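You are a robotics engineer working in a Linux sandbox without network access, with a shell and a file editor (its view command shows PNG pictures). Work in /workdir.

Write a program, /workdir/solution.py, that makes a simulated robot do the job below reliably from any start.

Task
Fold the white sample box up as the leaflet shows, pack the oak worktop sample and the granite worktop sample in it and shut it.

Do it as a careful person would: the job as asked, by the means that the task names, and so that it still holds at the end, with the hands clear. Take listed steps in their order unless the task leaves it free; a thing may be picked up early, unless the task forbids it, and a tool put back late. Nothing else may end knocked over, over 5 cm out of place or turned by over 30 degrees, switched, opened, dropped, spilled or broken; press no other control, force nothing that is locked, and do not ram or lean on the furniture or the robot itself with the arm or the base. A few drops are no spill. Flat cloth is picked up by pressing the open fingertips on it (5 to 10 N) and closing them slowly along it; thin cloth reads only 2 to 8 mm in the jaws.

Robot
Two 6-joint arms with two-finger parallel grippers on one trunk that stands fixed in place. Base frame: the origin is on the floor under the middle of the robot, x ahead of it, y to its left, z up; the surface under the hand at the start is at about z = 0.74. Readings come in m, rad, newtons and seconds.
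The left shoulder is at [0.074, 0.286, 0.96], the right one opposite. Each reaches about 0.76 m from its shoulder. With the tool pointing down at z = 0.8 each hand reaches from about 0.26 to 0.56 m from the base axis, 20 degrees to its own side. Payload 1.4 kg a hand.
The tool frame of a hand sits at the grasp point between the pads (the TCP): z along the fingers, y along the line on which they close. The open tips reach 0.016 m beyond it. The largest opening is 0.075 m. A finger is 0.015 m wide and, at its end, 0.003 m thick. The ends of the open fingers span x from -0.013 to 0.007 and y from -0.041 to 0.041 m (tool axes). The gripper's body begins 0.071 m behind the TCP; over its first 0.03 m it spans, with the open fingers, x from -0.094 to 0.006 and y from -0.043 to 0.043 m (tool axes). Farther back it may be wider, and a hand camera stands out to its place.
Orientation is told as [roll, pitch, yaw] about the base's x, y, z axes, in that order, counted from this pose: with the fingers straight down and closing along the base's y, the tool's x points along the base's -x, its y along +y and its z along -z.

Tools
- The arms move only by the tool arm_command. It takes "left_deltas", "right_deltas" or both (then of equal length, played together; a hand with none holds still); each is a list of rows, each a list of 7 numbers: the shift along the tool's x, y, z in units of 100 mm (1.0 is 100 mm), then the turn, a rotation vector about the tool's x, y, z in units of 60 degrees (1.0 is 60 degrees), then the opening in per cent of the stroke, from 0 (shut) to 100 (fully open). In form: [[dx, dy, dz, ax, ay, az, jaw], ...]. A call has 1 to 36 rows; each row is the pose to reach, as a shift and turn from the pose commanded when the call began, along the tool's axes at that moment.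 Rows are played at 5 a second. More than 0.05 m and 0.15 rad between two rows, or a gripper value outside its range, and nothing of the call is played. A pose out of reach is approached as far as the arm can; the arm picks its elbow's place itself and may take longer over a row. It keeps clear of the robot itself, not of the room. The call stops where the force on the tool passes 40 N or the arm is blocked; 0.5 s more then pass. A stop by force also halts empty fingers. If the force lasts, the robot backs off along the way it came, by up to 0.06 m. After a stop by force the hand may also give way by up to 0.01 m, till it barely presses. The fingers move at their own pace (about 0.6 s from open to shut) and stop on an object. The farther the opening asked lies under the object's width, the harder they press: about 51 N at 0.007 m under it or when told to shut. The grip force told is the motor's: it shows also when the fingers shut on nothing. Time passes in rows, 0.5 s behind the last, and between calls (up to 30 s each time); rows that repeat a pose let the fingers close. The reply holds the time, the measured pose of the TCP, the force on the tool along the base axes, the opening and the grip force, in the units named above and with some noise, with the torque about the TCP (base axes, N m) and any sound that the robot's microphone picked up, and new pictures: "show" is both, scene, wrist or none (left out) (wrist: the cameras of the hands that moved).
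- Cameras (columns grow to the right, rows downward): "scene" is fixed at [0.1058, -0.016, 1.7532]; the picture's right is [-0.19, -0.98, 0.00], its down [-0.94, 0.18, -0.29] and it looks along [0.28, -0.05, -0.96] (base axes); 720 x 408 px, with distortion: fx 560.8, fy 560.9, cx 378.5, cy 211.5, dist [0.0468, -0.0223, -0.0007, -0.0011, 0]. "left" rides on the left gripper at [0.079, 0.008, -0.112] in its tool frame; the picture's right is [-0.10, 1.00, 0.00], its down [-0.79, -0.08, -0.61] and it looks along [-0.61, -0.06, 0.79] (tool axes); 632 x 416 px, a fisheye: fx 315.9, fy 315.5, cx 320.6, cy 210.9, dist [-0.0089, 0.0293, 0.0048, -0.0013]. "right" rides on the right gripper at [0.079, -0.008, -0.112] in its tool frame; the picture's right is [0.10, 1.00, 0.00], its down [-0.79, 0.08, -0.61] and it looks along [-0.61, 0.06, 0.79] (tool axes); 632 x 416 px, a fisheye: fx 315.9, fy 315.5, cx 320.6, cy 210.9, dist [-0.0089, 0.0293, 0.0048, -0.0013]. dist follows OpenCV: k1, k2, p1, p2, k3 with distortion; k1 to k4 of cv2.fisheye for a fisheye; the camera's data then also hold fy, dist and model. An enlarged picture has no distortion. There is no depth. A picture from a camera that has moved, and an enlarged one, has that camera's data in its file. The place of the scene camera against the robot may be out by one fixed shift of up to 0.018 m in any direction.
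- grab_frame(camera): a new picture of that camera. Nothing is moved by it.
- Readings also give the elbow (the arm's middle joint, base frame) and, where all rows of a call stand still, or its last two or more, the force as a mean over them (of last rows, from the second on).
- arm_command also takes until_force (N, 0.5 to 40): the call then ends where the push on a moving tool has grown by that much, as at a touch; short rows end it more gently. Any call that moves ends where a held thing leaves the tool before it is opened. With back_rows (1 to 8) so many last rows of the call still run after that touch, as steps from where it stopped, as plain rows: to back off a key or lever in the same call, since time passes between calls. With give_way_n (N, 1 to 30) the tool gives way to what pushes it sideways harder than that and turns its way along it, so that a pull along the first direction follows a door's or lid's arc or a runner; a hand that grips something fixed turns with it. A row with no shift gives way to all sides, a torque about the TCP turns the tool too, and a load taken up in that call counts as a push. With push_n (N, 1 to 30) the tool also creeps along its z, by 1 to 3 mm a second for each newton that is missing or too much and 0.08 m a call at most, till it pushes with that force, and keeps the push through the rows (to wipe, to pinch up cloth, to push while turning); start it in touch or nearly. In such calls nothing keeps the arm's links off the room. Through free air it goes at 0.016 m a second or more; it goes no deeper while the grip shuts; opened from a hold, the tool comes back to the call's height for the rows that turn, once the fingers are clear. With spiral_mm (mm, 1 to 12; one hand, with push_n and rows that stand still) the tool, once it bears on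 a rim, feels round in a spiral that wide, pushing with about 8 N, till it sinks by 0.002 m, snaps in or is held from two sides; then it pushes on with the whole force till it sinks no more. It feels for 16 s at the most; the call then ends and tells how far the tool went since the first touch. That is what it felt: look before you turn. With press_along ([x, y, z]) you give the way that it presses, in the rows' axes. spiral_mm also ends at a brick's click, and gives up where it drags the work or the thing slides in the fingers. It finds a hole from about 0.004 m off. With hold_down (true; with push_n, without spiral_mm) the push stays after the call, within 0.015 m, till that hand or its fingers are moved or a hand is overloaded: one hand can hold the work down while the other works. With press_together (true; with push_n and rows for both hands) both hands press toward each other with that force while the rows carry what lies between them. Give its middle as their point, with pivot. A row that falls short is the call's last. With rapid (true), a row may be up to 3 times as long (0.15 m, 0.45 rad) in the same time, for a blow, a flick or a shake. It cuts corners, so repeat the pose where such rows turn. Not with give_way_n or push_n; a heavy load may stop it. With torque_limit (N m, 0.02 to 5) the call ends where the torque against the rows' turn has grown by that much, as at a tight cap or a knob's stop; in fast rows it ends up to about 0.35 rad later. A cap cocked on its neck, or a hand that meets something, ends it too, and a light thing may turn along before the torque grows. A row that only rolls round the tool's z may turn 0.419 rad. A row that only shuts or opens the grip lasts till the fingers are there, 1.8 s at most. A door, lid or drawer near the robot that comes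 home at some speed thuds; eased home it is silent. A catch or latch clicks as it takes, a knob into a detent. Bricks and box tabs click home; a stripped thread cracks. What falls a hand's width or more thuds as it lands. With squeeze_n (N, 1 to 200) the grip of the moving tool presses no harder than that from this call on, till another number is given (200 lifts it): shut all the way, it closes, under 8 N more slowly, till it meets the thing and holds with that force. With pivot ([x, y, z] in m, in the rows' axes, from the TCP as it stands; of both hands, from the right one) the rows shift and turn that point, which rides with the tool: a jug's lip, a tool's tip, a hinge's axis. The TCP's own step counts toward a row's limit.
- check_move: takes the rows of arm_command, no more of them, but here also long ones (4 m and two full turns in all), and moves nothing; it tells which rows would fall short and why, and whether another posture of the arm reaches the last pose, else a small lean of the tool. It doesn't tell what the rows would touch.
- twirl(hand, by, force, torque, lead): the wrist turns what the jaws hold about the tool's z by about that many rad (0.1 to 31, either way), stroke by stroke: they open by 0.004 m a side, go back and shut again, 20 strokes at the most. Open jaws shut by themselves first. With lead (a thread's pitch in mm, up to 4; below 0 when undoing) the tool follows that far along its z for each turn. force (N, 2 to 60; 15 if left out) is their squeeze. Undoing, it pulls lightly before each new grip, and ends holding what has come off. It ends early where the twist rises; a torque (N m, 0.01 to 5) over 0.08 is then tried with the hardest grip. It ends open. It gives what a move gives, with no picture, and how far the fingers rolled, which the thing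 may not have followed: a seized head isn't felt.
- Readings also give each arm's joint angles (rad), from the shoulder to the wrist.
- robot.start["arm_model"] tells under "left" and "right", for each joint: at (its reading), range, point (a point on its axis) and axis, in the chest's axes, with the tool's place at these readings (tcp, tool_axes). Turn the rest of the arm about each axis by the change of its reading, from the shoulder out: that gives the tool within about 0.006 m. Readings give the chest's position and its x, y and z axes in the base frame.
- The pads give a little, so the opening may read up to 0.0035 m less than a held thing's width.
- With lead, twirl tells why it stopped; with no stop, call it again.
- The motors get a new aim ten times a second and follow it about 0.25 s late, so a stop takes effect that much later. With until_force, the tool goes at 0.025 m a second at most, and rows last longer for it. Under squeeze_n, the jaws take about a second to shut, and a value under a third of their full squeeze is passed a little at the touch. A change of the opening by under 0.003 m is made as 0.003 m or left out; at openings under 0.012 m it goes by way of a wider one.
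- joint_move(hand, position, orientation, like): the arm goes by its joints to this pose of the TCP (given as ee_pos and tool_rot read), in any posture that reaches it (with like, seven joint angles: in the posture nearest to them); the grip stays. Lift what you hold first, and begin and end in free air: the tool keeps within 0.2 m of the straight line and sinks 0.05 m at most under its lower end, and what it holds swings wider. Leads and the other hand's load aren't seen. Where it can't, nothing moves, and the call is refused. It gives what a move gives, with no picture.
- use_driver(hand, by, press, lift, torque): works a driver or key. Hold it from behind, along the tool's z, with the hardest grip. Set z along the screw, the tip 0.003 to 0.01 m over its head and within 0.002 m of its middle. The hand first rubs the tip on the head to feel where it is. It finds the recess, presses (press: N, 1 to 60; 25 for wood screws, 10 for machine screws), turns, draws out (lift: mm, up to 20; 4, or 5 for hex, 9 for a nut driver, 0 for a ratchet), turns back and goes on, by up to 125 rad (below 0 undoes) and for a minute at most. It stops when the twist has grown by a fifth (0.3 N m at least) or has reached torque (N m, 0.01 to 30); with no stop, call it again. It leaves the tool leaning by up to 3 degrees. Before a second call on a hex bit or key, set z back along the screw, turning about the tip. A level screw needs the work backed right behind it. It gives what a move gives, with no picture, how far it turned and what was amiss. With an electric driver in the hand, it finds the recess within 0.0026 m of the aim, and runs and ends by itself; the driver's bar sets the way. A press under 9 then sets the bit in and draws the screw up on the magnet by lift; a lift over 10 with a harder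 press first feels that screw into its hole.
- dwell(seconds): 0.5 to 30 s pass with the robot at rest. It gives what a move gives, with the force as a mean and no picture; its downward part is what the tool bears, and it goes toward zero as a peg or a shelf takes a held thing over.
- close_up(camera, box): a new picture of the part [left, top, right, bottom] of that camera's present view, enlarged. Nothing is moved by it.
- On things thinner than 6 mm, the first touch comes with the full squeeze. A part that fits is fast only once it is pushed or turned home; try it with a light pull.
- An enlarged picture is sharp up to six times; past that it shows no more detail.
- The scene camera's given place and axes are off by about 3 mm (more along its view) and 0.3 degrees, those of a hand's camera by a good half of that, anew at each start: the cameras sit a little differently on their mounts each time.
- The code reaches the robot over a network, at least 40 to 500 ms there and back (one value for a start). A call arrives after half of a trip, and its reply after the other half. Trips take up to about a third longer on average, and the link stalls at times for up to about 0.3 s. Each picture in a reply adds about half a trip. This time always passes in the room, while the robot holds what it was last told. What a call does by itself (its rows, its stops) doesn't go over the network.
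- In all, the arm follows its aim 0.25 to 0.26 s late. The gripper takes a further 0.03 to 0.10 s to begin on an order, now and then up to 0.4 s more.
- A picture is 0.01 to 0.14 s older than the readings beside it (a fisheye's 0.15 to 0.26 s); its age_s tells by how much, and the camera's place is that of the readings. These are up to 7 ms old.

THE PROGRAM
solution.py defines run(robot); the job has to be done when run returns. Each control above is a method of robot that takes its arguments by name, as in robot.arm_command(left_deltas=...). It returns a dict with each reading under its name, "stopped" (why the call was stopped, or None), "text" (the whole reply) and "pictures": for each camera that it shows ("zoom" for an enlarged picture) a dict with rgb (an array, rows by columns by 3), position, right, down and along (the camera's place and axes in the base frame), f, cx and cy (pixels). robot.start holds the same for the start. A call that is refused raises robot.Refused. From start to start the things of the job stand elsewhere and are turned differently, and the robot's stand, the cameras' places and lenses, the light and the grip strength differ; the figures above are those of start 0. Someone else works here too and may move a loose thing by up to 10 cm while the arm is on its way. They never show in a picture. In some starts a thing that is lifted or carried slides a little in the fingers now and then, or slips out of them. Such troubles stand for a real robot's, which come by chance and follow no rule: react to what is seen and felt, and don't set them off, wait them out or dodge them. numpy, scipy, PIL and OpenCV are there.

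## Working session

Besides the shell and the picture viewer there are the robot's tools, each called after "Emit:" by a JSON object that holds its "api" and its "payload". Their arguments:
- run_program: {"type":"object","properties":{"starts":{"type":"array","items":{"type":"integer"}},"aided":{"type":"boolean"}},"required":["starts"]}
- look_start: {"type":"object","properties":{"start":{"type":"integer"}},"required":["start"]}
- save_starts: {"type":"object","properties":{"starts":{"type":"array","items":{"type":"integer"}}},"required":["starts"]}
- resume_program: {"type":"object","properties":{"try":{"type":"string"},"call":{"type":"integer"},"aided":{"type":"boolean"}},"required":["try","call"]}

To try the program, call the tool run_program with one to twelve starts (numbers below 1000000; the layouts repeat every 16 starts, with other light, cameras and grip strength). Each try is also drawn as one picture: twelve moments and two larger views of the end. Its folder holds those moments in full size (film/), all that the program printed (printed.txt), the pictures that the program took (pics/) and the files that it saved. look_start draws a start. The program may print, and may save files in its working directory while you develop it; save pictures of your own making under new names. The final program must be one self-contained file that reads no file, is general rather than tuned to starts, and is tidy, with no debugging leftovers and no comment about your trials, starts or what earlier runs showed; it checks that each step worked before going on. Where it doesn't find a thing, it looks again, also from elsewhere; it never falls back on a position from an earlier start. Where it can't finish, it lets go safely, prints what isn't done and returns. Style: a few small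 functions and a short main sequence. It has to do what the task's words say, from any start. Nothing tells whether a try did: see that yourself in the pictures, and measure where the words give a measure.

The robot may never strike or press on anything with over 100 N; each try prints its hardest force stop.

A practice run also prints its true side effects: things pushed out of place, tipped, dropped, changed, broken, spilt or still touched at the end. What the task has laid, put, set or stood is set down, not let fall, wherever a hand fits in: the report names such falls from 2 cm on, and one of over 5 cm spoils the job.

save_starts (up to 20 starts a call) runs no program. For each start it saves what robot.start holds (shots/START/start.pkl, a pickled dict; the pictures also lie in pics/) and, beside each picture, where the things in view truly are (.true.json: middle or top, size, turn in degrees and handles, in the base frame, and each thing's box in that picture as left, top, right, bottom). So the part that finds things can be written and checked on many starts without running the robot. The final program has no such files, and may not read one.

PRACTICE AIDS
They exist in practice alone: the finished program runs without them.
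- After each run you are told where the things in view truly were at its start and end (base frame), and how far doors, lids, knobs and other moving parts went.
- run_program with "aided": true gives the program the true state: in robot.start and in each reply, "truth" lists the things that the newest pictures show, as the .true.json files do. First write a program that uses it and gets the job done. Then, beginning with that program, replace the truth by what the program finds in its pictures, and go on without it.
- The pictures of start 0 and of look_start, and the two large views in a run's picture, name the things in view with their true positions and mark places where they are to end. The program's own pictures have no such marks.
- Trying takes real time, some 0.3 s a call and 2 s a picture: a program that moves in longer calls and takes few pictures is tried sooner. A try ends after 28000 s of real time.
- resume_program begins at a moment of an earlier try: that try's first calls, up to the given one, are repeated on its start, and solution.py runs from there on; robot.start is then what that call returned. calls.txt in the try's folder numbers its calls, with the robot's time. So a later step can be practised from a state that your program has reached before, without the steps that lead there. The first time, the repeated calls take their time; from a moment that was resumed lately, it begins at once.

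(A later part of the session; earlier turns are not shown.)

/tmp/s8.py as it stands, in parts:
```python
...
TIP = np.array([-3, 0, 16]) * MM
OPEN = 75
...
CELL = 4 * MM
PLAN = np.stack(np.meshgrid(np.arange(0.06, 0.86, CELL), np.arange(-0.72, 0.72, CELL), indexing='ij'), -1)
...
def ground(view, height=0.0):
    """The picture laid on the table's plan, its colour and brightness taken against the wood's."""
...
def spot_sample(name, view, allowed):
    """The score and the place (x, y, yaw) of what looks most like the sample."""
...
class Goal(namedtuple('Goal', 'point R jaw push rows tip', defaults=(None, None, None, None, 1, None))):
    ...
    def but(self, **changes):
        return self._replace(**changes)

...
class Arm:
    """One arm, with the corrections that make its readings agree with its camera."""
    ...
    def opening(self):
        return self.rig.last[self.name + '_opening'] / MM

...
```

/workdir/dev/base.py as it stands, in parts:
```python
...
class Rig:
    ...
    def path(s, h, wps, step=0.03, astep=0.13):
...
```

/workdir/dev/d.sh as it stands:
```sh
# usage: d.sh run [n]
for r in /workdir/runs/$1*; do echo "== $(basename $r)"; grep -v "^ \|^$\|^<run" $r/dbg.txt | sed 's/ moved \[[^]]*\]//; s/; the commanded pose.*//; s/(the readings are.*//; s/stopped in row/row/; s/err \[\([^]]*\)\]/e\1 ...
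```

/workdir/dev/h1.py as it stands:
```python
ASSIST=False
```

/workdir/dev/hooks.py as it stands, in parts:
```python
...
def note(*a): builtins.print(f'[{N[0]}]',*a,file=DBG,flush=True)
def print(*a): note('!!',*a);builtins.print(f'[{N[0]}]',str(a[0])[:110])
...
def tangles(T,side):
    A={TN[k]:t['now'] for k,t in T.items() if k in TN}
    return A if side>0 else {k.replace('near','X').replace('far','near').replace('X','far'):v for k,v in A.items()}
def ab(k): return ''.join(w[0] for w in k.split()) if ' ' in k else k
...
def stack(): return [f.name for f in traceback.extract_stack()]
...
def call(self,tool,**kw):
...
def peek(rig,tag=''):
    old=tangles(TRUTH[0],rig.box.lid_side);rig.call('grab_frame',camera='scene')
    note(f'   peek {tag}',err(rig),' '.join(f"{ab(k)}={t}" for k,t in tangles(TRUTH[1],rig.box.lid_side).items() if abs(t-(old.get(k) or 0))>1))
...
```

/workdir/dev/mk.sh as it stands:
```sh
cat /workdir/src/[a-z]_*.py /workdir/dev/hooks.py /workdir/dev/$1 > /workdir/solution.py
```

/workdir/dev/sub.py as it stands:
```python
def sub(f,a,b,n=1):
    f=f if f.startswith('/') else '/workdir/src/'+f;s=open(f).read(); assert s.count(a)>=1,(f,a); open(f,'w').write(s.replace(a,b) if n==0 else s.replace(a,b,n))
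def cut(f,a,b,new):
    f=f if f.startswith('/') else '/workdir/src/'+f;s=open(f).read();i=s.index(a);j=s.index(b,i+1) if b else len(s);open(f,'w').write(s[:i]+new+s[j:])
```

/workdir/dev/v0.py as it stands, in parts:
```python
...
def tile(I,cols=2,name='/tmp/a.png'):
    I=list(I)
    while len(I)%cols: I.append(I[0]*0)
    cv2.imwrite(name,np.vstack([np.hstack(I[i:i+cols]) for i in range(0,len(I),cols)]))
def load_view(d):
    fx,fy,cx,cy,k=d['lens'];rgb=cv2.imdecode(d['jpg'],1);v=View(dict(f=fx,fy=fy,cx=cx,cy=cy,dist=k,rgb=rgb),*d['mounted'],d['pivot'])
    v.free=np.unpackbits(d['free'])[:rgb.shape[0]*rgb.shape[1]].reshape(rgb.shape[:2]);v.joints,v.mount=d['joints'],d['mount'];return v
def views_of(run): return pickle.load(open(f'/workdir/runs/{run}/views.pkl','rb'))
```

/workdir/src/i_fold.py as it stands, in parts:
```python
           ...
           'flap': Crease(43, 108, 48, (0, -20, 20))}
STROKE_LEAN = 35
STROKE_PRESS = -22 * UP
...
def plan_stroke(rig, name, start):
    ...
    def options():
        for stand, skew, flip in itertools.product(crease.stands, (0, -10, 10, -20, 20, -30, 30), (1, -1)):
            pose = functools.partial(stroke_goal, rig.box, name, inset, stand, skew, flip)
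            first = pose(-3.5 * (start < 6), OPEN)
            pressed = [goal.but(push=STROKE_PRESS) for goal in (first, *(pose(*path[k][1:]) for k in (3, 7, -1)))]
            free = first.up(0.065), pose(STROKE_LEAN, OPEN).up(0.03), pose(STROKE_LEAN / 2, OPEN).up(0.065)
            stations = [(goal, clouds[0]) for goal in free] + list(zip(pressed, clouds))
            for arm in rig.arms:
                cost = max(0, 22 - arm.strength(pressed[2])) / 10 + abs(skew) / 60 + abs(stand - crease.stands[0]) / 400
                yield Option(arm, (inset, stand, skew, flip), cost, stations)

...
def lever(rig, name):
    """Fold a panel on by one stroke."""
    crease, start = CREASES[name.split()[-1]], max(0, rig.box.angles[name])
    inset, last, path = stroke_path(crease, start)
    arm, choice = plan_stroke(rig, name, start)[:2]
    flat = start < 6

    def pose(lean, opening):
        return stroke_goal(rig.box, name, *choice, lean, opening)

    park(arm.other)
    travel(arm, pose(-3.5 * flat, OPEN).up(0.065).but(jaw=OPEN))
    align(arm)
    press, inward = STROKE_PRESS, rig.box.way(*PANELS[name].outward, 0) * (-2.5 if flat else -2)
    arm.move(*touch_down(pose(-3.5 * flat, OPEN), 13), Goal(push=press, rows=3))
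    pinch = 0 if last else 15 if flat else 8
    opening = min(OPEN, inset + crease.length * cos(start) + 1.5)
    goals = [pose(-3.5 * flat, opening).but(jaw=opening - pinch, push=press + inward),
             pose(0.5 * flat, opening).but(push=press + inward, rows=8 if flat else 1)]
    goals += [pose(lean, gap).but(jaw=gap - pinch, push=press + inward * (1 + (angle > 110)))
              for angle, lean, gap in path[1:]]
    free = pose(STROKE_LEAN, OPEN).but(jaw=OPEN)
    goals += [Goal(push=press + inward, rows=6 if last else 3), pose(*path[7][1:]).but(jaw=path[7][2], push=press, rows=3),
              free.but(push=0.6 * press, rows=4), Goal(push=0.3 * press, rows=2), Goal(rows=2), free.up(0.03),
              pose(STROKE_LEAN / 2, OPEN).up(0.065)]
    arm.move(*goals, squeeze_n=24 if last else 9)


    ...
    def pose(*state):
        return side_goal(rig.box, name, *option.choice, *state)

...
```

View /tmp/a.png

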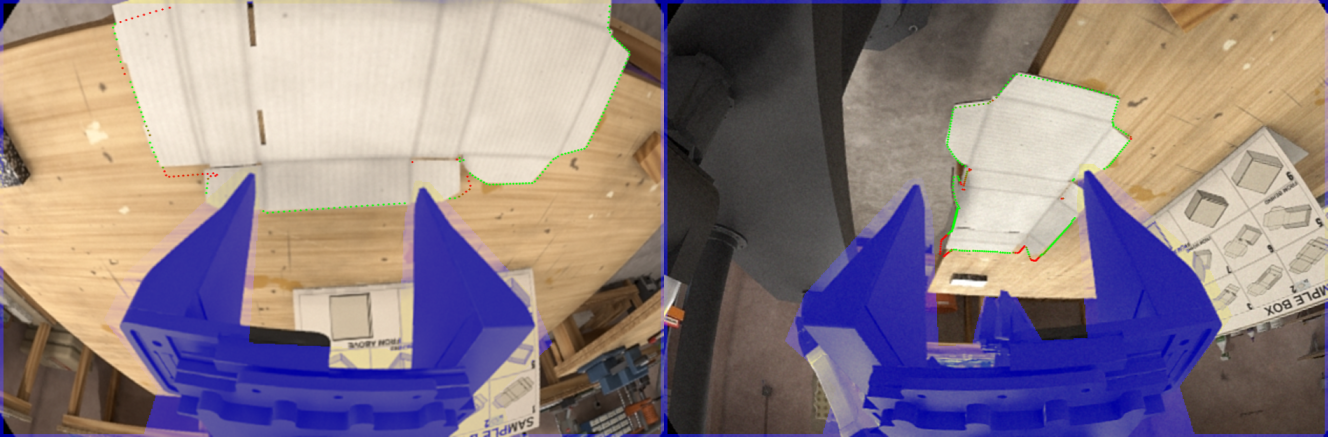

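```bash
cd /workdir; sed -n '/^Edges\|^def visible_edges/,$p' src/c_see.py
```

```text
Edges = namedtuple('Edges', 'panels points pixels normals')
CLEAR_EDGE = 0.05


def visible_edges(box, view):
    """Points where white card should end in the picture, at a cut edge or against the table."""
    R, p = box.frames()
    middle = box.carry(RIM_PANEL, RIM)
    outward, face = np.einsum('nij,nj->ni', R[RIM_PANEL], RIM_NORMAL), R[RIM_PANEL, :, 2]
    distance = np.linalg.norm(view.eye - middle, axis=1, keepdims=True)
    sight, pixel = (view.eye - middle) / distance, distance / view.lens[0]
    nearer = np.sign((face * sight).sum(1, keepdims=True))
    facing = (outward * sight).sum(1, keepdims=True)
    across = np.cross(np.cross(outward, face), sight)
    length = np.linalg.norm(across, axis=1, keepdims=True)
    across *= np.sign((across * (outward - (facing > 0) * nearer * face)).sum(1, keepdims=True)) / length
    probe = across * (CARD / 2 * MM + 2.5 * pixel)
    targets = np.vstack([middle, middle - probe, middle + probe, middle + across * MM])
    depth = box.depths(view.eye, targets).reshape(len(p), 4, -1)
    depth[RIM_PANEL, 0, np.arange(len(RIM))] = np.inf
    front, inside, outside, beside = depth.min(0)
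    shown = (front > 1 - 0.5 * MM / distance[:, 0]) & (length[:, 0] > 0.35)
    cut = RIM_CUT & (facing * CARD * MM > 0.9 * pixel)[:, 0]
    near = shown & np.isfinite(inside) & (cut | np.isinf(outside) & np.isinf(beside))
    far = shown & np.isfinite(outside) & cut
    half = np.where(RIM_CUT[:, None], nearer * UP, np.einsum('nji,nj->ni', R[RIM_PANEL], across)) * CARD / 2 * MM
    panels = np.r_[RIM_PANEL[near], RIM_PANEL[far]]
    points = np.vstack([(RIM + half)[near], (RIM - half)[far]])
    world = box.carry(panels, points)
    pixels = view.project(world)
    along = np.cross(outward, face)
    tangent = unit(view.project(world + np.vstack([along[near], along[far]]) * MM) - pixels)
    normals = tangent[:, ::-1] * [1, -1]
    darker = view.project(world + np.vstack([across[near], -across[far]]) * MM) - pixels
    normals *= np.sign((darker * normals).sum(1, keepdims=True))
    keep = view.sees(pixels + 3 * normals) & view.sees(pixels - 3 * normals)
    return Edges(panels[keep], points[keep], pixels[keep], normals[keep])


def support(box, view):
    """For each edge point that should be seen, from 0 to 1, whether the picture shows it."""
    edges = visible_edges(box, view)
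    return np.clip(view.contrast(edges.pixels, edges.normals, 1)[1].max(1) / CLEAR_EDGE, 0, 1)


def evidence(box, views):
    return sum((support(box, view) - 0.45).sum() for view in views)


def slide(box, view):
    """The small shift and turn on the table that lays most edges on those of the picture."""
    edges = visible_edges(box, view)
    offsets, fall = view.contrast(edges.pixels, edges.normals, 40)
    shown = maximum_filter1d(np.clip(fall / CLEAR_EDGE, 0, 1), 5, axis=1)
    steps = np.diag([2 * MM, 2 * MM, 0.7])
    moves = np.array([((view.project(box.shifted(step).carry(edges.panels, edges.points)) - edges.pixels)
                       * edges.normals).sum(1) for step in steps])
    trials = np.array(list(itertools.product(range(-8, 9), repeat=3)))
    index = np.clip(np.round(2 * (trials @ moves - offsets[0])), 0, len(offsets) - 1).astype(int)
    score = shown[np.arange(len(shown)), index].sum(1) - 0.03 * (trials ** 2).sum(1)
    return trials[score.argmax()] @ steps


def match_edges(box, view, reach):
    """The edges that the picture shows nearby, moved to where it shows them."""
    edges = visible_edges(box, view)
    offsets, fall = view.contrast(edges.pixels, edges.normals, reach + 1)
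    peak = (fall[:, 1:-1] > fall[:, :-2]) & (fall[:, 1:-1] >= fall[:, 2:])
    worth = peak * np.minimum(fall[:, 1:-1], 2 * CLEAR_EDGE) * (1 - 0.5 * (offsets[1:-1] / reach) ** 2)
    k, rows = worth.argmax(1) + 1, np.arange(len(fall))
    before, here, after = fall[rows, k - 1], fall[rows, k], fall[rows, k + 1]
    offset = offsets[k] + 0.25 * (before - after) / np.minimum(before - 2 * here + after, -1e-9)
    found = Edges(edges.panels, edges.points, edges.pixels + offset[:, None] * edges.normals, edges.normals)
    return Edges(*(column[worth.max(1) > 0.4 * CLEAR_EDGE] for column in found))


def refine(box, views, loose=(), freedom=1.0, doubt=(3 * MM, 0.012), reaches=(5, 3, 2, 2)):
    """Fit the box's place, the loose folds (name and spread) and each camera's error to the pictures.

    Returns the box and the information matrix of the fit, cameras last.
    """
    start, own, names = box, 3 + len(loose), [name for name, _ in loose]
    spread = np.r_[np.array([0.02, 0.02, 6]) * freedom + 1e-7, [degrees for _, degrees in loose],
                   np.tile(np.repeat(doubt, 3), len(views))]
    x = np.r_[np.zeros(own), np.concatenate([view.error for view in views])] / spread

    def apply(x):
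        value = x * spread
        for view, error in zip(views, value[own:].reshape(-1, 6)):
            view.correct(error)
        return start.shifted(value[:3]).folded({n: start.angles[n] + v for n, v in zip(names, value[3:])})

    def misses(x):
        trial = apply(x)
        return np.concatenate([((view.project(trial.carry(e.panels, e.points)) - e.pixels) * e.normals).sum(1)
                               for view, e in zip(views, matches)])

    for reach in reaches:
        matches = [match_edges(apply(x), view, reach) for view in views]
        miss = misses(x)
        J = np.stack([(misses(x + 1e-3 * step) - miss) / 1e-3 for step in np.eye(len(x))], 1)
        change, scale = np.zeros(len(x)), max(0.7, reach / 4)
        for _ in range(6):
            weight = 0.15 / (scale ** 2 + (miss + J @ change) ** 2)
            information = J.T @ (J * weight[:, None]) + np.eye(len(x))
            change = -np.linalg.solve(information, J.T @ (weight * miss) + x)
        x = x + change
    return apply(x), information / np.outer(spread, spread)


def unfold(box, views, ranges):
    """Try the folds through their ranges, one after another, for the best evidence."""
    for name in list(ranges) * min(len(ranges), 2):
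        trials = [box.folded({name: angle}) for angle in np.arange(ranges[name][0], ranges[name][1] + 1, 2.0)]
        box = max(trials, key=lambda trial: evidence(trial, views))
    return box


CELL = 4 * MM
PLAN = np.stack(np.meshgrid(np.arange(0.06, 0.86, CELL), np.arange(-0.72, 0.72, CELL), indexing='ij'), -1)
Ground = namedtuple('Ground', 'seen paler brighter grain')


def ground(view, height=0.0):
    """The picture laid on the table's plan, its colour and brightness taken against the wood's."""
    pixels = view.project(np.dstack([PLAN, np.full(PLAN.shape[:2], TABLE + height)]))
    seen = view.sees(pixels) & (np.linalg.norm(PLAN - view.eye[:2], axis=2) < 2 * (view.eye[2] - TABLE))
    detail = np.abs(view.brightness - cv2.medianBlur(view.brightness, 5))
    chroma, brightness, grain = (view.read(image, pixels) for image in (view.chroma, view.brightness, detail))
    usable = seen & (brightness > np.percentile(brightness[seen], 80) - 0.6)
    wood = usable & (chroma < np.percentile(chroma[usable], 20) + 0.12)
    return Ground(seen, chroma - np.median(chroma[wood]), brightness - np.median(brightness[wood]), grain)


def ramp(value, low, high):
    return np.clip((value - low) / (high - low), 0, 1)


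def matches(feature, seen, silhouette, yaws):
    """Places (score, x, y, yaw) where a shape is filled with the feature and its surround is not."""
    image, found = np.float32((feature - 0.5) * seen), []
    for yaw in yaws:
        shape = silhouette(yaw)
        ring = cv2.dilate(shape, np.ones((9, 9))) - shape
        score = cv2.filter2D(image, -1, shape / shape.sum() - ring / ring.sum(), borderType=cv2.BORDER_CONSTANT)
        found.append((score.max(), *PLAN[np.unravel_index(score.argmax(), score.shape)], yaw))
    return sorted(found, reverse=True)


def box_silhouette(box, eye, yaw):
    """The box turned to this yaw, as it covers the table round its middle when seen from the eye."""
    turned = Box(*box.place[:2], yaw, box.angles)
    R, p = turned.frames()
    shape = np.zeros((201, 201), np.float32)
    for k, panel in enumerate(PANELS.values()):
        points = np.array(panel.outline) * MM @ R[k, :, :2].T + p[k]
        flat = eye + (points - eye) * (eye[2] - TABLE) / np.maximum(eye[2] - points[:, 2:], 0.05)
        cv2.fillPoly(shape, [np.int32(np.round((flat - box.centre)[:, 1::-1] / CELL + 100))], 1)
    return shape


def locate(box, view, yaws):
    """Look for the box all over a picture; returns a few likely places, the best first."""
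    table = ground(view)
    card = ramp(table.paler, 0.08, 0.22) * ramp(table.brighter, -0.6, -0.3)
    likely = []
    for _, *place in matches(card, table.seen, lambda yaw: box_silhouette(box, view.eye, yaw), yaws):
        if len(likely) < 4 and all(cos(place[2] - other.place[2]) < cos(8) for other in likely):
            likely.append(Box(*place, box.angles))
    return likely


SAMPLE = np.array([100, 52, 20]) * MM


def sample_silhouette(yaw):
    x, y, _ = np.moveaxis(np.dstack([*np.mgrid[-20:21, -20:21], np.zeros((41, 41))]) * CELL @ about(UP, yaw), -1, 0)
    return np.float32(ramp(SAMPLE[0] / 2 - abs(x), -CELL, CELL / 2) * ramp(SAMPLE[1] / 2 - abs(y), -CELL, CELL / 2))


def spot_sample(name, view, allowed):
    """The score and the place (x, y, yaw) of what looks most like the sample."""
    table = ground(view, 0.6 * SAMPLE[2])
    if name == 'oak':
        feature = ramp(-table.paler, 0.05, 0.2) * ramp(table.brighter, -1.5, -1.1)
    else:
        paler, brighter, grain = (cv2.blur(image, (3, 3)) for image in table[1:])
        feature = ramp(paler, 0.05, 0.2) * ramp(-brighter, 0.0, 0.25) * ramp(grain, 0.012, 0.03)
    score, *place = matches(feature, table.seen & allowed, sample_silhouette, range(0, 180, 3))[0]
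    return score, np.array(place)


def table_limits(views, box):
    """The x of the table's near edge, and the x and the span in y of the leaflet's foot."""
    flat = np.dstack([PLAN - box.centre[:2], np.zeros(PLAN.shape[:2])]) @ box.axes
    covered = cv2.dilate(np.uint8(panel_at(flat) >= 0), np.ones((5, 5))) > 0
    tables = [ground(view) for view in views]
    seen = sum(t.seen & ~covered for t in tables)
    bare = sum(t.seen & ~covered & (t.paler < 0.13) & (t.brighter > -0.5) for t in tables)
    x, y = PLAN[:, 0, 0], PLAN[0, :, 1]
    middle = abs(y) < 0.45
    off = (seen[:, middle].sum(1) > 30) & (2 * bare[:, middle].sum(1) < seen[:, middle].sum(1))
    edge = x[off & (x < box.centre[0])].max(initial=0.1)
    pale = np.uint8((2 * bare < seen) & (x[:, None] > box.centre[0]))
    _, labels, stats, _ = cv2.connectedComponentsWithStats(cv2.morphologyEx(pale, cv2.MORPH_OPEN, np.ones((7, 7))))
    widths = [(stats[k, cv2.CC_STAT_WIDTH], k) for k in np.unique(labels[:, abs(y - box.centre[1]) < 0.15])[1:]]
    if not widths:
        return edge, (x[-1], 0, 0)
    leaflet = labels == max(widths)[1]
    foot = x[leaflet.any(1)].min()
    span = y[leaflet[x < foot + 0.06].any(0)]
    return edge, (foot, min(span.min(), span.max() - 0.42), max(span.max(), span.min() + 0.42))
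```

```bash
cd /workdir; sh dev/d.sh 117_start2 14 110; grep -B4 -A3 "fingers missed" runs/117_start2/dbg.txt | tr -s ' ' | cut -c1-110; sh dev/d.sh 117_start4 14 130; sh dev/d.sh 117_start5 28 110 | grep -v "none\|swing"; sh dev/d.sh 117_start6 34 110 | grep -v "left the tool\|align"
```

```text
== 117_start2
[366] see nw=-2/-0 e 5.1 15.9 2.9 0.80 0.96
[368] align lever l [3.5 1.6 0.3] [ 0.3 0.2 -0.7 -0.3 -0.2 0.2] e 8.6 17.5 3.2
[374] see nw=0/-0 e 4.8 15. 3.1 0.80 0.96
[382] see nw=-2/-1 e 5.2 15.2 3.1 0.80 0.95
[390] see nw=-1/-1 e 5.1 16. 3.3 0.80 0.95
[398] see nw=-1/-1 e 4.7 15.4 3.5 0.80 0.95
[406] see nfe=94/90* nw=0/1 e 5. 15.2 3.6 0.80 0.95
[414] see nfe=94/90* nw=-1/1 e 4.9 15. 2.8 0.81 0.95
[422] see nfe=94/90* nw=2/4 e 4.9 14.8 3.0 0.80 0.95
[429] see nfe=94/90* e 6.5 17.1 2.8 0.73 0.94
[437] see nfe=94/90* nw=8/12* e 6.5 15.6 3.3 0.84 0.94
[437] !! END could not fold the near wing up
[437] ['fold_box', 'fold_up', 'fold', 'ensure']
[437] real 802
[94] oak [416. 420. 9.] err [-13. 26.] 3
[96] oak [416. 412. 9.] err [-13. 18.] 3
[102] oak [416. 484. 0.] err [-19. 25.] 3
[105] granite [ 528. -232. 99.] err [19. 25.] 4
[106] !! move the granite sample aside: the fingers missed the sample; looking again
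[111] granite [ 532. -320. 99.] err [31. 20.] 5
[113] granite [ 524. -320. 96.] err [23. 20.] 2
[119] granite [ 500. -440. 90.] err [36. 16.] 3
== 117_start4
[318] see front=88/89 top=3/90* inner=65/89* e-9.1 -8.5 -1.1 0.88 0.96
[339] see front=87/89 top=73/91* e-9.5 -6.2 -1.2 0.95 0.94
[345] align take l [-3.5 0.4 -0.1] [-0.3 0.9 1. -0.1 -0.1 0.1] e-11.1 -4.6 -1.3
[353] see nbe=83/85 e-10.3 -3.2 -0.6 0.96 0.93
[370] see fbe=70/70 e-12.5 -5.4 -1.1 0.95
[379] see e-8.5 -3.3 -1.0 0.92
[393] see fbe=73/72 e-10.2 -2.8 -1.0 0.85 0.90
[402] see e-9.5 -3.2 -0.2 0.90
[416] see fbe=76/76 e-10.5 -3.3 -0.8 0.89 0.90
[425] see nfe=94/90* e-9.7 -3.6 -1.2 0.90
[439] see nfe=94/90* fbe=74/74 e-10.7 -2.9 -1.0 0.88 0.88
[439] !! END could not fold the far back ear in
[439] ['fold_box', 'fold_ears', 'fold', 'ensure']
[439] real 886
== 117_start5
[360] see fw=3/3 e-4.3 -1.2 -0.5 0.91 0.90
[368] see fw=12/11 e-3.4 -0.7 -0.4 0.90 0.90
[375] see fw=29/33 e-2.5 -1.9 -0.1 0.92 0.88
[382] see fw=60/61 e-3.3 -0.6 -0.3 0.91 0.90
[390] see fw=90/89 e-3.2 0.2 -0.3 0.89 0.89
[398] see flap=4/7 e-3.7 -0.9 -0.2 0.93 0.89
[406] see flap=24/29* e-2.4 -1.8 -0.3 0.93 0.87
[413] see flap=46/48 e-3. 0. -0.3 0.93 0.88
[420] see flap=53/54 e-3. 0.5 -0.3 0.93 0.88
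[423] align hold r [-0.5 -4.9 0.4] [ 0.3 -0.6 -0. 0.1 -0. 0.1] e-3.5 -4.5 0.1
[433] see back=16/18 lid=3/2 e-3.4 -0.6 -0.2 0.93 0.86
[446] see back=30/28 lid=12/14 e-2.3 -0.4 -0.2 0.90 0.83
[449] oak [420. 372. 93.] e1. 0. 1
[456] see front=85/89* e-0.7 2.7 0.2 0.84 0.81
[488] !! END the oak sample was not found
[488] ['pack_samples', 'ensure', '<lambda>', 'look_again', 'find_samples']
[488] real 859
== 117_start6
[86] see fs=26/28 e-5.5 -2.3 0.0 1.00 0.98
[93] see fs=35/41* e-6.2 -2.2 -0.1 1.00 0.98
[100] see fs=55/55 e-6.2 -2.8 -0.1 0.99 0.95
[114] see fs=83/82 ffe=-7/-6 fbe=-9/-7 e-4.8 -2.1 -0.2 0.98 0.94
[117] oak [488. 312. 96.] e-7. 2. 2
[123] oak [420. 376. 90.] e-3. 1. 2
[134] see e-7.6 -1.9 0.3 1.00
[141] STOP row 14 (right hand): the arm was blocked
[146] swing
[151] see fs=87/86 ffe=-12/-8 fbe=-9/-8 e-8.4 -0.9 0.0 0.96
[162] see e-6.7 -2. 0.2 1.00
[170] see ns=20/21 e-8.2 -0.1 0.4 0.95 0.94
[178] see ns=31/32 e-6.5 -0.9 0.3 0.93 0.98
[186] see ns=48/49 e-8.3 0.6 0.3 0.99 0.95
[199] see ns=79/83 nfe=4/-8* nbe=-7/-8 e-4.9 -1.9 0.7 0.75 0.98
[213] see ns=84/87 nfe=-14/-14 nbe=-13/-14 e-4.5 -2.8 0.6 0.78 0.88
[227] see ns=87/90 nfe=-22/-22 nbe=-21/-22 e-4.7 -2.3 0.6 0.82 0.88
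[243] see nfe=87/87 e-6.4 -1.6 -0.2 0.87 0.85
[258] see ffe=84/84 e-6.8 -1.3 -0.3 0.93 0.86
[277] see front=42/44 top=50/46 e-6.1 -2.3 0.0 0.87 0.80
[294] ['heard: click, click']
[303] see front=88/89 top=12/91* inner=65/88* e-5.2 -2.6 0.1 0.84 0.77
[324] see front=88/89 top=56/92* inner=67/88* e-5.3 -1.7 0.1 0.89 0.81
[345] see front=87/89 top=56/92* inner=67/87* e-5.2 -1.2 0.1 0.90 0.81
[366] see front=88/89 top=56/92* inner=67/87* e-6.2 -1.6 0.2 0.90 0.82
[387] see front=88/89 top=70/92* inner=66/87* e-5.6 -1.4 0.2 0.88 0.79
[387] !! END could not roll the front wall over and lock it
[387] ['fold_box', 'fold_front', 'ensure']
[387] real 746
```

```bash
cd /workdir; grep "see.* [nf]w=\|see flap" runs/117_start5/dbg.txt runs/097_start3/dbg.txt | sed 's/.*see //; s/ moved.*//' | tr '\n' ';'; cat >> dev/hooks.py <<'E'
def stepwise(names,angles,every=1):
    _move=Arm.move
    def move(self,*goals,**kw):
        S=stack()
        if S[-3] not in names: return _move(self,*goals,**kw)
        for k in range(0,len(goals),every):
            _move(self,*goals[k:k+every],**kw);rig=self.rig;B=rig.box;o=self.opening();L=rig.last
            P=[B.axes.T@(self.pose(TIP+[0,s*o/2e3,0])[0]-B.centre)*1e3 for s in ((1,-1) if o>8 else (0,))];F=B.axes.T@L[self.name+'_force'];g=L[self.name+'_grasp_force']
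            rig.call('grab_frame',camera='scene');A=tangles(TRUTH[0],B.lid_side);b=TRUTH[0]['box']
            note(self.name[0],k,*(p.round().astype(int) for p in P),f'o{o:.0f} g{g:.0f}',F.round().astype(int),*(f'{ab(a)}={A.get(a)}' for a in angles),(np.array(b['centre'][:2])*1e3).astype(int),b['yaw'])
    Arm.move=move
E
cat > dev/h2.py <<'E'
FROM=('117_start2',366);WATCH=();ASSIST=False
stepwise(('lever',),('near wing','lid'))
def main(rig):
    lever(rig,'near wing')
E
sh dev/mk.sh h2.py
```

```text
nw=2/5;nw=26/28;nw=45/46;nw=80/82;nw=87/90;fw=3/3;fw=12/11;fw=29/33;fw=60/61;fw=90/89;flap=4/7;flap=24/29*;flap=46/48;flap=53/54;top=90/81* inner=90/98* nw=8/12 ffe=81/90*;top=90/81* inner=90/98* nw=31/33 ffe=81/90*;top=90/81* inner=90/98* nw=57/59 ffe=81/90*;top=90/81* inner=90/98* nw=83/86 ffe=81/90*;top=90/81* inner=90/98* nw=90/92 ffe=81/90*;top=90/81* inner=90/98* ffe=82/90* fw=-3/1*;top=90/81* inner=90/98* ffe=82/90* fw=-2/3*;top=90/81* inner=91/98* ffe=82/90* fw=-2/3*;front=85/90* top=90/81* inner=91/98* ffe=83/90* fw=3/7;front=85/90* top=90/81* inner=91/98* ffe=82/90* fw=23/27*;front=84/90* top=90/81* inner=91/98* ffe=83/90* fw=50/48;top=90/81* inner=91/98* ffe=81/90* fw=89/88;
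```

Emit:
{"api": "resume_program", "payload": {"try": "117_start2", "call": 366, "aided": true}}

```text
start 2: the program ran to its end; ended at 1049 s after 48 calls; force stops 0; side effects: none; picture: runs/118_start2/film.png
truly, at the start (base frame, m): white sample box middle [0.482, 0.075, 0.741], turned 16.0 degrees; oak worktop sample middle [0.487, 0.423, 0.75], turned 6.0 degrees; white sample box inside top [0.482, 0.077, 0.743], turned 16.0 degrees; granite worktop sample middle [0.509, -0.257, 0.75], turned 95.0 degrees; white sample box left lid wing middle [0.329, 0.239, 0.741], turned to 0.0 degrees (shut 90.0, open 0.0); white sample box left back ear middle [0.347, 0.141, 0.741], turned to 0.0 degrees (shut 90.0, open 0.0); white sample box lid middle [0.426, 0.265, 0.741], turned to 0.0 degrees (shut 90.0, open 0.0); white sample box back wall middle [0.454, 0.173, 0.741], turned to -0.0 degrees (shut 90.0, open 0.0); white sample box left side middle [0.376, 0.044, 0.741], turned to 0.0 degrees (shut 90.0, open 0.0); white sample box lid flap middle [0.4, 0.352, 0.741], turned to 0.0 degrees (shut 90.0, open 0.0); white sample box right lid wing middle [0.522, 0.296, 0.741], turned to 0.0 degrees (shut 90.0, open 0.0); white sample box right back ear middle [0.56, 0.204, 0.741], turned to 0.0 degrees (shut 90.0, open 0.0); white sample box left front ear middle [0.405, -0.054, 0.741], turned to -0.0 degrees (shut 90.0, open 0.0); white sample box right side middle [0.589, 0.107, 0.741], turned to 0.0 degrees (shut 90.0, open 0.0); white sample box front wall middle [0.511, -0.022, 0.741], turned to -0.0 degrees (shut 90.0, open 0.0); white sample box wall top middle [0.519, -0.048, 0.741], turned to -0.0 degrees (shut 90.0, open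 0.0)
truly, at the end (base frame, m): white sample box middle [0.384, -0.053, 0.742], turned 0.0 degrees; oak worktop sample middle [0.435, 0.459, 0.75], turned -3.0 degrees; white sample box inside top [0.384, -0.051, 0.743], turned 0.0 degrees; granite worktop sample middle [0.464, -0.456, 0.75], turned 87.0 degrees; white sample box left lid wing middle [0.284, 0.148, 0.744], turned to 8.3 degrees (shut 90.0, open 0.0); white sample box lid middle [0.385, 0.144, 0.741], turned to 0.0 degrees (shut 90.0, open 0.0); white sample box lid flap middle [0.385, 0.236, 0.742], turned to 0.7 degrees (shut 90.0, open 0.0); white sample box left back ear middle [0.325, 0.022, 0.766], turned to 87.3 degrees (shut 90.0, open 0.0); white sample box back wall middle [0.384, 0.048, 0.742], turned to -0.0 degrees (shut 90.0, open 0.0); white sample box right lid wing middle [0.486, 0.147, 0.742], turned to 0.6 degrees (shut 90.0, open 0.0); white sample box right back ear middle [0.443, 0.021, 0.766], turned to 86.7 degrees (shut 90.0, open 0.0); white sample box left side middle [0.297, -0.052, 0.766], turned to 89.4 degrees (shut 90.0, open 0.0); white sample box right side middle [0.47, -0.054, 0.766], turned to 89.4 degrees (shut 90.0, open 0.0); white sample box wall top middle [0.383, -0.126, 0.79], turned to 91.6 degrees (shut 90.0, open 0.0); white sample box inner wall middle [0.383, -0.123, 0.766], turned to 87.6 degrees (shut 90.0, open 0.0); white sample box front wall middle [0.383, -0.13, 0.766], turned to 89.4 degrees (shut 90.0, open 0.0)
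truly, parts that move: white sample box left lid wing turns from 90 (shut) to 0 (open) degrees: 0 at the start, -0.6 to 21.7 on the way, 8.3 at the end; white sample box left back ear turns from 90 (shut) to 0 (open) degrees: 0 at the start, -43.2 to 160.9 on the way, 87.3 at the end; white sample box lid turns from 90 (shut) to 0 (open) degrees: 0 at the start, -0.8 to 2.2 on the way, 0 at the end; white sample box back wall turns from 90 (shut) to 0 (open) degrees: -0 at the start, -2.8 to 2.7 on the way, -0 at the end; white sample box left side turns from 90 (shut) to 0 (open) degrees: 0 at the start, 0 to 153.5 on the way, 89.4 at the end; white sample box lid flap turns from 90 (shut) to 0 (open) degrees: 0 at the start, -0.1 to 0.7 on the way, 0.7 at the end; white sample box right lid wing turns from 90 (shut) to 0 (open) degrees: 0 at the start, 0 to 0.6 on the way, 0.6 at the end; white sample box right back ear turns from 90 (shut) to 0 (open) degrees: 0 at the start, -22.1 to 155.6 on the way, 86.7 at the end
```

```bash
cd /workdir; cat runs/118*/dbg.txt | tr -s ' ' | sed 's/^\[[0-9]*\] //; s/\[ /[/g' | cut -c1-110
```

```text
align lever l [3.5 1.9 0.4] [0.3 0.1 -1. -0.3 -0.2 0.1] err [8.6 17.8] 3.3
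l 0 [-61 215 7] [-135 215 4] o74 g0 [0 0 2] nw=-0.1 lid=0.1 [384 -52] 0.0
l 1 [-58 213 9] [-132 212 6] o74 g0 [0 1 -2] nw=-0.1 lid=0.1 [384 -52] 0.0
l 2 [-60 215 1] [-134 215 -3] o74 g0 [-2 1 8] nw=-0.1 lid=0.1 [384 -52] 0.0
l 3 [-59 216 2] [-133 215 -2] o74 g0 [-2 1 7] nw=-0.1 lid=0.1 [384 -52] 0.0
l 4 [-62 214 0] [-137 214 -2] o74 g0 [1 -1 10] nw=-0.1 lid=0.1 [384 -52] 0.0
l 5 [-66 215 -2] [-140 215 -4] o75 g1 [1 -4 19] nw=-0.1 lid=0.1 [384 -52] 0.0
l 0 [-63 214 -1] [-126 214 -4] o64 g14 [-3 -1 16] nw=0.1 lid=0.0 [383 -52] 0.0
l 1 [-63 213 -1] [-126 214 1] o64 g12 [-3 0 20] nw=6.8 lid=0.1 [383 -52] 0.0
l 2 [-62 214 -1] [-125 214 6] o63 g10 [-3 0 18] nw=13.2 lid=0.1 [383 -52] 0.0
l 3 [-62 214 -1] [-123 214 11] o63 g6 [-3 1 21] nw=21.7 lid=0.1 [383 -52] 0.0
l 4 [-63 214 0] [-116 214 15] o54 g0 [-2 0 20] nw=8.3 lid=0.1 [384 -53] 0.0
l 5 [-63 214 0] [-114 214 19] o54 g0 [-3 1 20] nw=8.3 lid=0.1 [384 -53] 0.0
l 6 [-63 214 0] [-109 214 22] o50 g0 [-3 1 21] nw=8.3 lid=0.1 [384 -53] 0.0
l 7 [-63 214 1] [-106 214 26] o50 g0 [-4 1 18] nw=8.3 lid=0.1 [384 -53] 0.0
l 8 [-62 215 0] [-100 215 27] o46 g0 [-4 1 19] nw=8.3 lid=0.1 [383 -53] 0.0
l 9 [-62 214 1] [-100 214 27] o46 g0 [3 -2 17] nw=8.3 lid=0.1 [383 -53] 0.0
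l 10 [-62 214 1] [-99 215 27] o46 g0 [-4 2 17] nw=8.3 lid=0.1 [383 -53] 0.0
l 11 [-62 214 1] [-112 213 38] o62 g0 [3 -1 18] nw=8.3 lid=0.1 [383 -53] 0.0
l 12 [-64 212 2] [-123 212 47] o74 g0 [5 -2 11] nw=8.3 lid=0.1 [383 -53] 0.0
l 13 [-64 215 4] [-123 214 49] o74 g0 [-1 0 6] nw=8.3 lid=0.1 [383 -53] 0.0
l 14 [-60 213 6] [-120 213 50] o75 g0 [-3 1 0] nw=8.3 lid=0.0 [384 -53] 0.0
l 15 [-57 214 30] [-118 214 74] o75 g0 [0 1 -3] nw=8.3 lid=0.0 [384 -53] 0.0
l 16 [-59 215 64] [-130 214 88] o75 g0 [5 -3 -2] nw=8.3 lid=0.0 [384 -53] 0.0
real 33
```

```bash
cd /workdir; python - <<'E'
import sys;sys.path.insert(0,'/workdir/dev')
from sub import *
sub('i_fold.py',"pinch = 0 if last else 15 if flat else 8","pinch = 0 if last else PINCH if flat else 8")
sub('i_fold.py',"STROKE_LEAN = 35","PINCH = 15\nSTROKE_LEAN = 35")
sub('i_fold.py',".but(jaw=opening - pinch,",".but(jaw=max(0, opening - pinch),")
sub('i_fold.py',".but(jaw=gap - pinch,",".but(jaw=max(0, gap - pinch),")
E
cat > dev/h2.py <<'E'
FROM=('117_start2',366);WATCH=();ASSIST=False
PINCH=99
stepwise(('lever',),('near wing','far wing'))
_m=Arm.move
def main(rig):
    lever(rig,'near wing');lever(rig,'far wing')
E
sh dev/mk.sh h2.py
```

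```text
(no output)
```

Emit:
{"api": "resume_program", "payload": {"try": "117_start2", "call": 366, "aided": true}}

```text
start 2: the program ran to its end; ended at 1081 s after 96 calls; force stops 0; side effects: none; picture: runs/119_start2/film.png
truly, at the start (base frame, m): white sample box middle [0.482, 0.075, 0.741], turned 16.0 degrees; oak worktop sample middle [0.487, 0.423, 0.75], turned 6.0 degrees; white sample box inside top [0.482, 0.077, 0.743], turned 16.0 degrees; granite worktop sample middle [0.509, -0.257, 0.75], turned 95.0 degrees; white sample box left lid wing middle [0.329, 0.239, 0.741], turned to 0.0 degrees (shut 90.0, open 0.0); white sample box left back ear middle [0.347, 0.141, 0.741], turned to 0.0 degrees (shut 90.0, open 0.0); white sample box lid middle [0.426, 0.265, 0.741], turned to 0.0 degrees (shut 90.0, open 0.0); white sample box back wall middle [0.454, 0.173, 0.741], turned to -0.0 degrees (shut 90.0, open 0.0); white sample box left side middle [0.376, 0.044, 0.741], turned to 0.0 degrees (shut 90.0, open 0.0); white sample box lid flap middle [0.4, 0.352, 0.741], turned to 0.0 degrees (shut 90.0, open 0.0); white sample box right lid wing middle [0.522, 0.296, 0.741], turned to 0.0 degrees (shut 90.0, open 0.0); white sample box right back ear middle [0.56, 0.204, 0.741], turned to 0.0 degrees (shut 90.0, open 0.0); white sample box left front ear middle [0.405, -0.054, 0.741], turned to -0.0 degrees (shut 90.0, open 0.0); white sample box right side middle [0.589, 0.107, 0.741], turned to 0.0 degrees (shut 90.0, open 0.0); white sample box front wall middle [0.511, -0.022, 0.741], turned to -0.0 degrees (shut 90.0, open 0.0); white sample box wall top middle [0.519, -0.048, 0.741], turned to -0.0 degrees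 (shut 90.0, open 0.0)
truly, at the end (base frame, m): white sample box middle [0.379, -0.054, 0.742], turned 0.0 degrees; oak worktop sample middle [0.435, 0.459, 0.75], turned -3.0 degrees; white sample box inside top [0.379, -0.053, 0.743], turned 0.0 degrees; granite worktop sample middle [0.464, -0.456, 0.75], turned 87.0 degrees; white sample box right lid wing middle [0.478, 0.147, 0.744], turned to 7.8 degrees (shut 90.0, open 0.0); white sample box lid middle [0.377, 0.143, 0.741], turned to 0.0 degrees (shut 90.0, open 0.0); white sample box lid flap middle [0.376, 0.234, 0.742], turned to 1.0 degrees (shut 90.0, open 0.0); white sample box right back ear middle [0.437, 0.021, 0.766], turned to 86.6 degrees (shut 90.0, open 0.0); white sample box back wall middle [0.378, 0.047, 0.741], turned to -0.0 degrees (shut 90.0, open 0.0); white sample box left lid wing middle [0.276, 0.145, 0.744], turned to 7.3 degrees (shut 90.0, open 0.0); white sample box left back ear middle [0.319, 0.02, 0.766], turned to 87.2 degrees (shut 90.0, open 0.0); white sample box right side middle [0.466, -0.054, 0.766], turned to 89.4 degrees (shut 90.0, open 0.0); white sample box left side middle [0.292, -0.055, 0.766], turned to 89.4 degrees (shut 90.0, open 0.0); white sample box wall top middle [0.379, -0.128, 0.79], turned to 91.6 degrees (shut 90.0, open 0.0); white sample box inner wall middle [0.379, -0.124, 0.766], turned to 87.6 degrees (shut 90.0, open 0.0); white sample box front wall middle [0.379, -0.131, 0.766], turned to 89.4 degrees (shut 90.0, open 0.0)
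truly, parts that move: white sample box left lid wing turns from 90 (shut) to 0 (open) degrees: 0 at the start, -0.1 to 27.2 on the way, 7.3 at the end; white sample box left back ear turns from 90 (shut) to 0 (open) degrees: 0 at the start, 0 to 87.3 on the way, 87.2 at the end; white sample box lid turns from 90 (shut) to 0 (open) degrees: 0 at the start, 0 to 0.1 on the way, 0 at the end; white sample box back wall turns from 90 (shut) to 0 (open) degrees: -0 at the start, -0.2 to -0 on the way, -0 at the end; white sample box left side turns from 90 (shut) to 0 (open) degrees: 0 at the start, 0 to 89.4 on the way, 89.4 at the end; white sample box lid flap turns from 90 (shut) to 0 (open) degrees: 0 at the start, 0 to 1 on the way, 1 at the end; white sample box right lid wing turns from 90 (shut) to 0 (open) degrees: 0 at the start, 0 to 20.2 on the way, 7.8 at the end; white sample box right back ear turns from 90 (shut) to 0 (open) degrees: 0 at the start, 0 to 86.8 on the way, 86.6 at the end
```

```bash
cd /workdir; cat runs/119*/dbg.txt | tr -s ' ' | sed 's/^\[[0-9]*\] //; s/\[ /[/g; s/\[3[0-9]* .*//' | cut -c1-110 | awk '/^align/{n=0} {n++} n>6&&n<17||/STOP/'
```

```text
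l 0 [-65 214 0] [-127 214 -3] o62 g12 [-1 0 16] nw=0.6 fw=0.5 
l 1 [-64 214 -1] [-126 214 1] o62 g11 [-4 0 22] nw=6.4 fw=0.5 
l 2 [-64 214 -1] [-125 214 6] o62 g9 [-5 1 20] nw=13.5 fw=0.5 
l 3 [-63 214 0] [-123 214 11] o61 g6 [-4 0 22] nw=20.1 fw=0.5 
l 4 [-65 214 0] [-120 214 16] o58 g5 [-5 2 21] nw=9.7 fw=0.6 
l 5 [-69 213 0] [-105 214 14] o39 g0 [-1 0 17] nw=7.3 fw=0.6 
l 6 [-71 213 1] [-90 213 9] o21 g0 [-4 2 17] nw=7.3 fw=0.6 
l 7 [-72 211 1] o0 g22 [0 0 14] nw=7.3 fw=0.6 
l 8 [-72 212 0] o0 g22 [-4 2 16] nw=7.3 fw=0.6 
l 9 [-71 212 1] o0 g22 [-1 1 12] nw=7.3 fw=0.6 
l 5 [128 213 -4] [54 213 0] o74 g0 [-4 0 22] nw=7.3 fw=0.6 
l 0 [122 211 -5] [60 211 -2] o63 g11 [0 2 19] nw=7.3 fw=0.8 
l 1 [121 210 -2] [59 210 -2] o62 g8 [4 -1 20] nw=7.3 fw=6.1 
l 2 [118 211 2] [56 211 -3] o62 g7 [7 -1 20] nw=7.3 fw=12.5 
l 3 [115 211 7] [57 210 -3] o59 g9 [6 -1 19] nw=7.3 fw=20.2 
l 4 [82 211 2] [61 211 -2] o21 g0 [0 -1 19] nw=7.3 fw=7.8 
l 5 [60 212 -3] o0 g28 [2 -2 17] nw=7.3 fw=7.8 
l 6 [59 211 -3] o0 g28 [4 -2 15] nw=7.3 fw=7.8 
l 7 [58 211 -4] o0 g29 [5 -2 14] nw=7.3 fw=7.8 
l 8 [57 210 -4] o0 g28 [6 -2 14] nw=7.3 fw=7.8 
```

```bash
cd /workdir; python - <<'E'
import sys;sys.path.insert(0,'/workdir/dev')
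from sub import *
sub('i_fold.py',"pinch = 0 if last else PINCH if flat else 8","pinch = 0 if last else 18 if flat else 8")
sub('i_fold.py',"PINCH = 15\nSTROKE_LEAN = 35","STROKE_LEAN = 35")
sub('i_fold.py',".but(jaw=max(0, opening - pinch), push=press + inward),",".but(jaw=opening - pinch, push=press + inward, rows=5 if flat else 1),")
sub('i_fold.py',".but(jaw=max(0, gap - pinch),",".but(jaw=gap - pinch,")
sub('i_fold.py',"    flat = start < 6\n","    flat, dip = start < 6, -4.5 * (start < 6)\n")
sub('i_fold.py',"pose(-3.5 * flat,","pose(dip,",0)
sub('i_fold.py',"pose(-3.5 * (start < 6), OPEN)","pose(-4.5 * (start < 6), OPEN)")
sub('i_fold.py',"rows=8 if flat else 1)]","rows=6 if flat else 1)]")
E
cat > dev/h2.py <<'E'
FROM=('117_start2',366);WATCH=();ASSIST=False
def main(rig):
    for n in ('near wing','far wing','flap'):
        lever(rig,n);peek(rig)
E
sh dev/mk.sh h2.py; cd dev; python - <<'E'
from v0 import *
V=views_of('117_start5');I=[]
for d in V:
    if d['n'] in (459,460,461):
        v=load_view(d);print(d['n'],spot_sample('oak',v,np.ones(PLAN.shape[:2],bool)));t=ground(v,0.012)
        i,j=np.int32((np.array([0.345,-0.04])-PLAN[0,0])/CELL);print(t.paler[i-8:i+9:2,j].round(2).tolist(),t.brighter[i-8:i+9:2,j].round(2).tolist());I.append(v.rgb[...,::-1])
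tile(I[:1],1)
E
```

```text
459 (np.float32(0.3544668), array([ 0.3, -0. , 96. ]))
[0.1899999976158142, -0.11999999731779099, -0.10000000149011612, -0.10000000149011612, -0.09000000357627869, -0.10999999940395355, -0.11999999731779099, -0.11999999731779099, 0.33000001311302185] [-0.8199999928474426, -0.3499999940395355, -0.10000000149011612, -0.05000000074505806, -0.17000000178813934, -0.07999999821186066, -0.05000000074505806, -0.25, 0.1899999976158142]
```

Emit:
{"api": "resume_program", "payload": {"try": "117_start2", "call": 366, "aided": true}}

```text
start 2: the program ran to its end; ended at 1064 s after 18 calls; force stops 0; side effects: none; picture: runs/120_start2/film.png
truly, at the start (base frame, m): white sample box middle [0.482, 0.075, 0.741], turned 16.0 degrees; oak worktop sample middle [0.487, 0.423, 0.75], turned 6.0 degrees; white sample box inside top [0.482, 0.077, 0.743], turned 16.0 degrees; granite worktop sample middle [0.509, -0.257, 0.75], turned 95.0 degrees; white sample box left lid wing middle [0.329, 0.239, 0.741], turned to 0.0 degrees (shut 90.0, open 0.0); white sample box left back ear middle [0.347, 0.141, 0.741], turned to 0.0 degrees (shut 90.0, open 0.0); white sample box lid middle [0.426, 0.265, 0.741], turned to 0.0 degrees (shut 90.0, open 0.0); white sample box back wall middle [0.454, 0.173, 0.741], turned to -0.0 degrees (shut 90.0, open 0.0); white sample box left side middle [0.376, 0.044, 0.741], turned to 0.0 degrees (shut 90.0, open 0.0); white sample box lid flap middle [0.4, 0.352, 0.741], turned to 0.0 degrees (shut 90.0, open 0.0); white sample box right lid wing middle [0.522, 0.296, 0.741], turned to 0.0 degrees (shut 90.0, open 0.0); white sample box right back ear middle [0.56, 0.204, 0.741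], turned to 0.0 degrees (shut 90.0, open 0.0); white sample box left front ear middle [0.405, -0.054, 0.741], turned to -0.0 degrees (shut 90.0, open 0.0); white sample box right side middle [0.589, 0.107, 0.741], turned to 0.0 degrees (shut 90.0, open 0.0); white sample box front wall middle [0.511, -0.022, 0.741], turned to -0.0 degrees (shut 90.0, open 0.0); white sample box wall top middle [0.519, -0.048, 0.741], turned to -0.0 degrees (shut 90.0, open 0.0)
truly, at the end (base frame, m): white sample box middle [0.372, -0.047, 0.742], turned 0.0 degrees; oak worktop sample middle [0.435, 0.459, 0.75], turned -3.0 degrees; white sample box inside top [0.372, -0.046, 0.743], turned 0.0 degrees; granite worktop sample middle [0.464, -0.456, 0.75], turned 87.0 degrees; white sample box lid flap middle [0.37, 0.239, 0.75], turned to 26.0 degrees (shut 90.0, open 0.0); white sample box lid middle [0.371, 0.15, 0.741], turned to 0.0 degrees (shut 90.0, open 0.0); white sample box left lid wing middle [0.27, 0.152, 0.742], turned to 1.8 degrees (shut 90.0, open 0.0); white sample box right lid wing middle [0.472, 0.154, 0.744], turned to 6.4 degrees (shut 90.0, open 0.0); white sample box back wall middle [0.372, 0.054, 0.742], turned to -0.0 degrees (shut 90.0, open 0.0); white sample box left back ear middle [0.313, 0.027, 0.766], turned to 87.1 degrees (shut 90.0, open 0.0); white sample box right back ear middle [0.431, 0.028, 0.766], turned to 86.5 degrees (shut 90.0, open 0.0); white sample box left side middle [0.286, -0.048, 0.766], turned to 89.4 degrees (shut 90.0, open 0.0); white sample box right side middle [0.459, -0.047, 0.766], turned to 89.4 degrees (shut 90.0, open 0.0); white sample box left front ear middle [0.315, -0.121, 0.766], turned to 89.6 degrees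 (shut 90.0, open 0.0); white sample box wall top middle [0.373, -0.121, 0.79], turned to 91.6 degrees (shut 90.0, open 0.0); white sample box front wall middle [0.373, -0.124, 0.766], turned to 89.4 degrees (shut 90.0, open 0.0)
truly, parts that move: white sample box left lid wing turns from 90 (shut) to 0 (open) degrees: 0 at the start, -0.1 to 1.8 on the way, 1.8 at the end; white sample box left back ear turns from 90 (shut) to 0 (open) degrees: 0 at the start, 0 to 87.3 on the way, 87.1 at the end; white sample box lid turns from 90 (shut) to 0 (open) degrees: 0 at the start, 0 to 0.1 on the way, 0 at the end; white sample box back wall turns from 90 (shut) to 0 (open) degrees: -0 at the start, -0.1 to -0 on the way, -0 at the end; white sample box left side turns from 90 (shut) to 0 (open) degrees: 0 at the start, 0 to 89.4 on the way, 89.4 at the end; white sample box lid flap turns from 90 (shut) to 0 (open) degrees: 0 at the start, 0 to 26 on the way, 26 at the end; white sample box right lid wing turns from 90 (shut) to 0 (open) degrees: 0 at the start, 0 to 6.4 on the way, 6.4 at the end; white sample box right back ear turns from 90 (shut) to 0 (open) degrees: 0 at the start, 0 to 86.8 on the way, 86.5 at the end
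```

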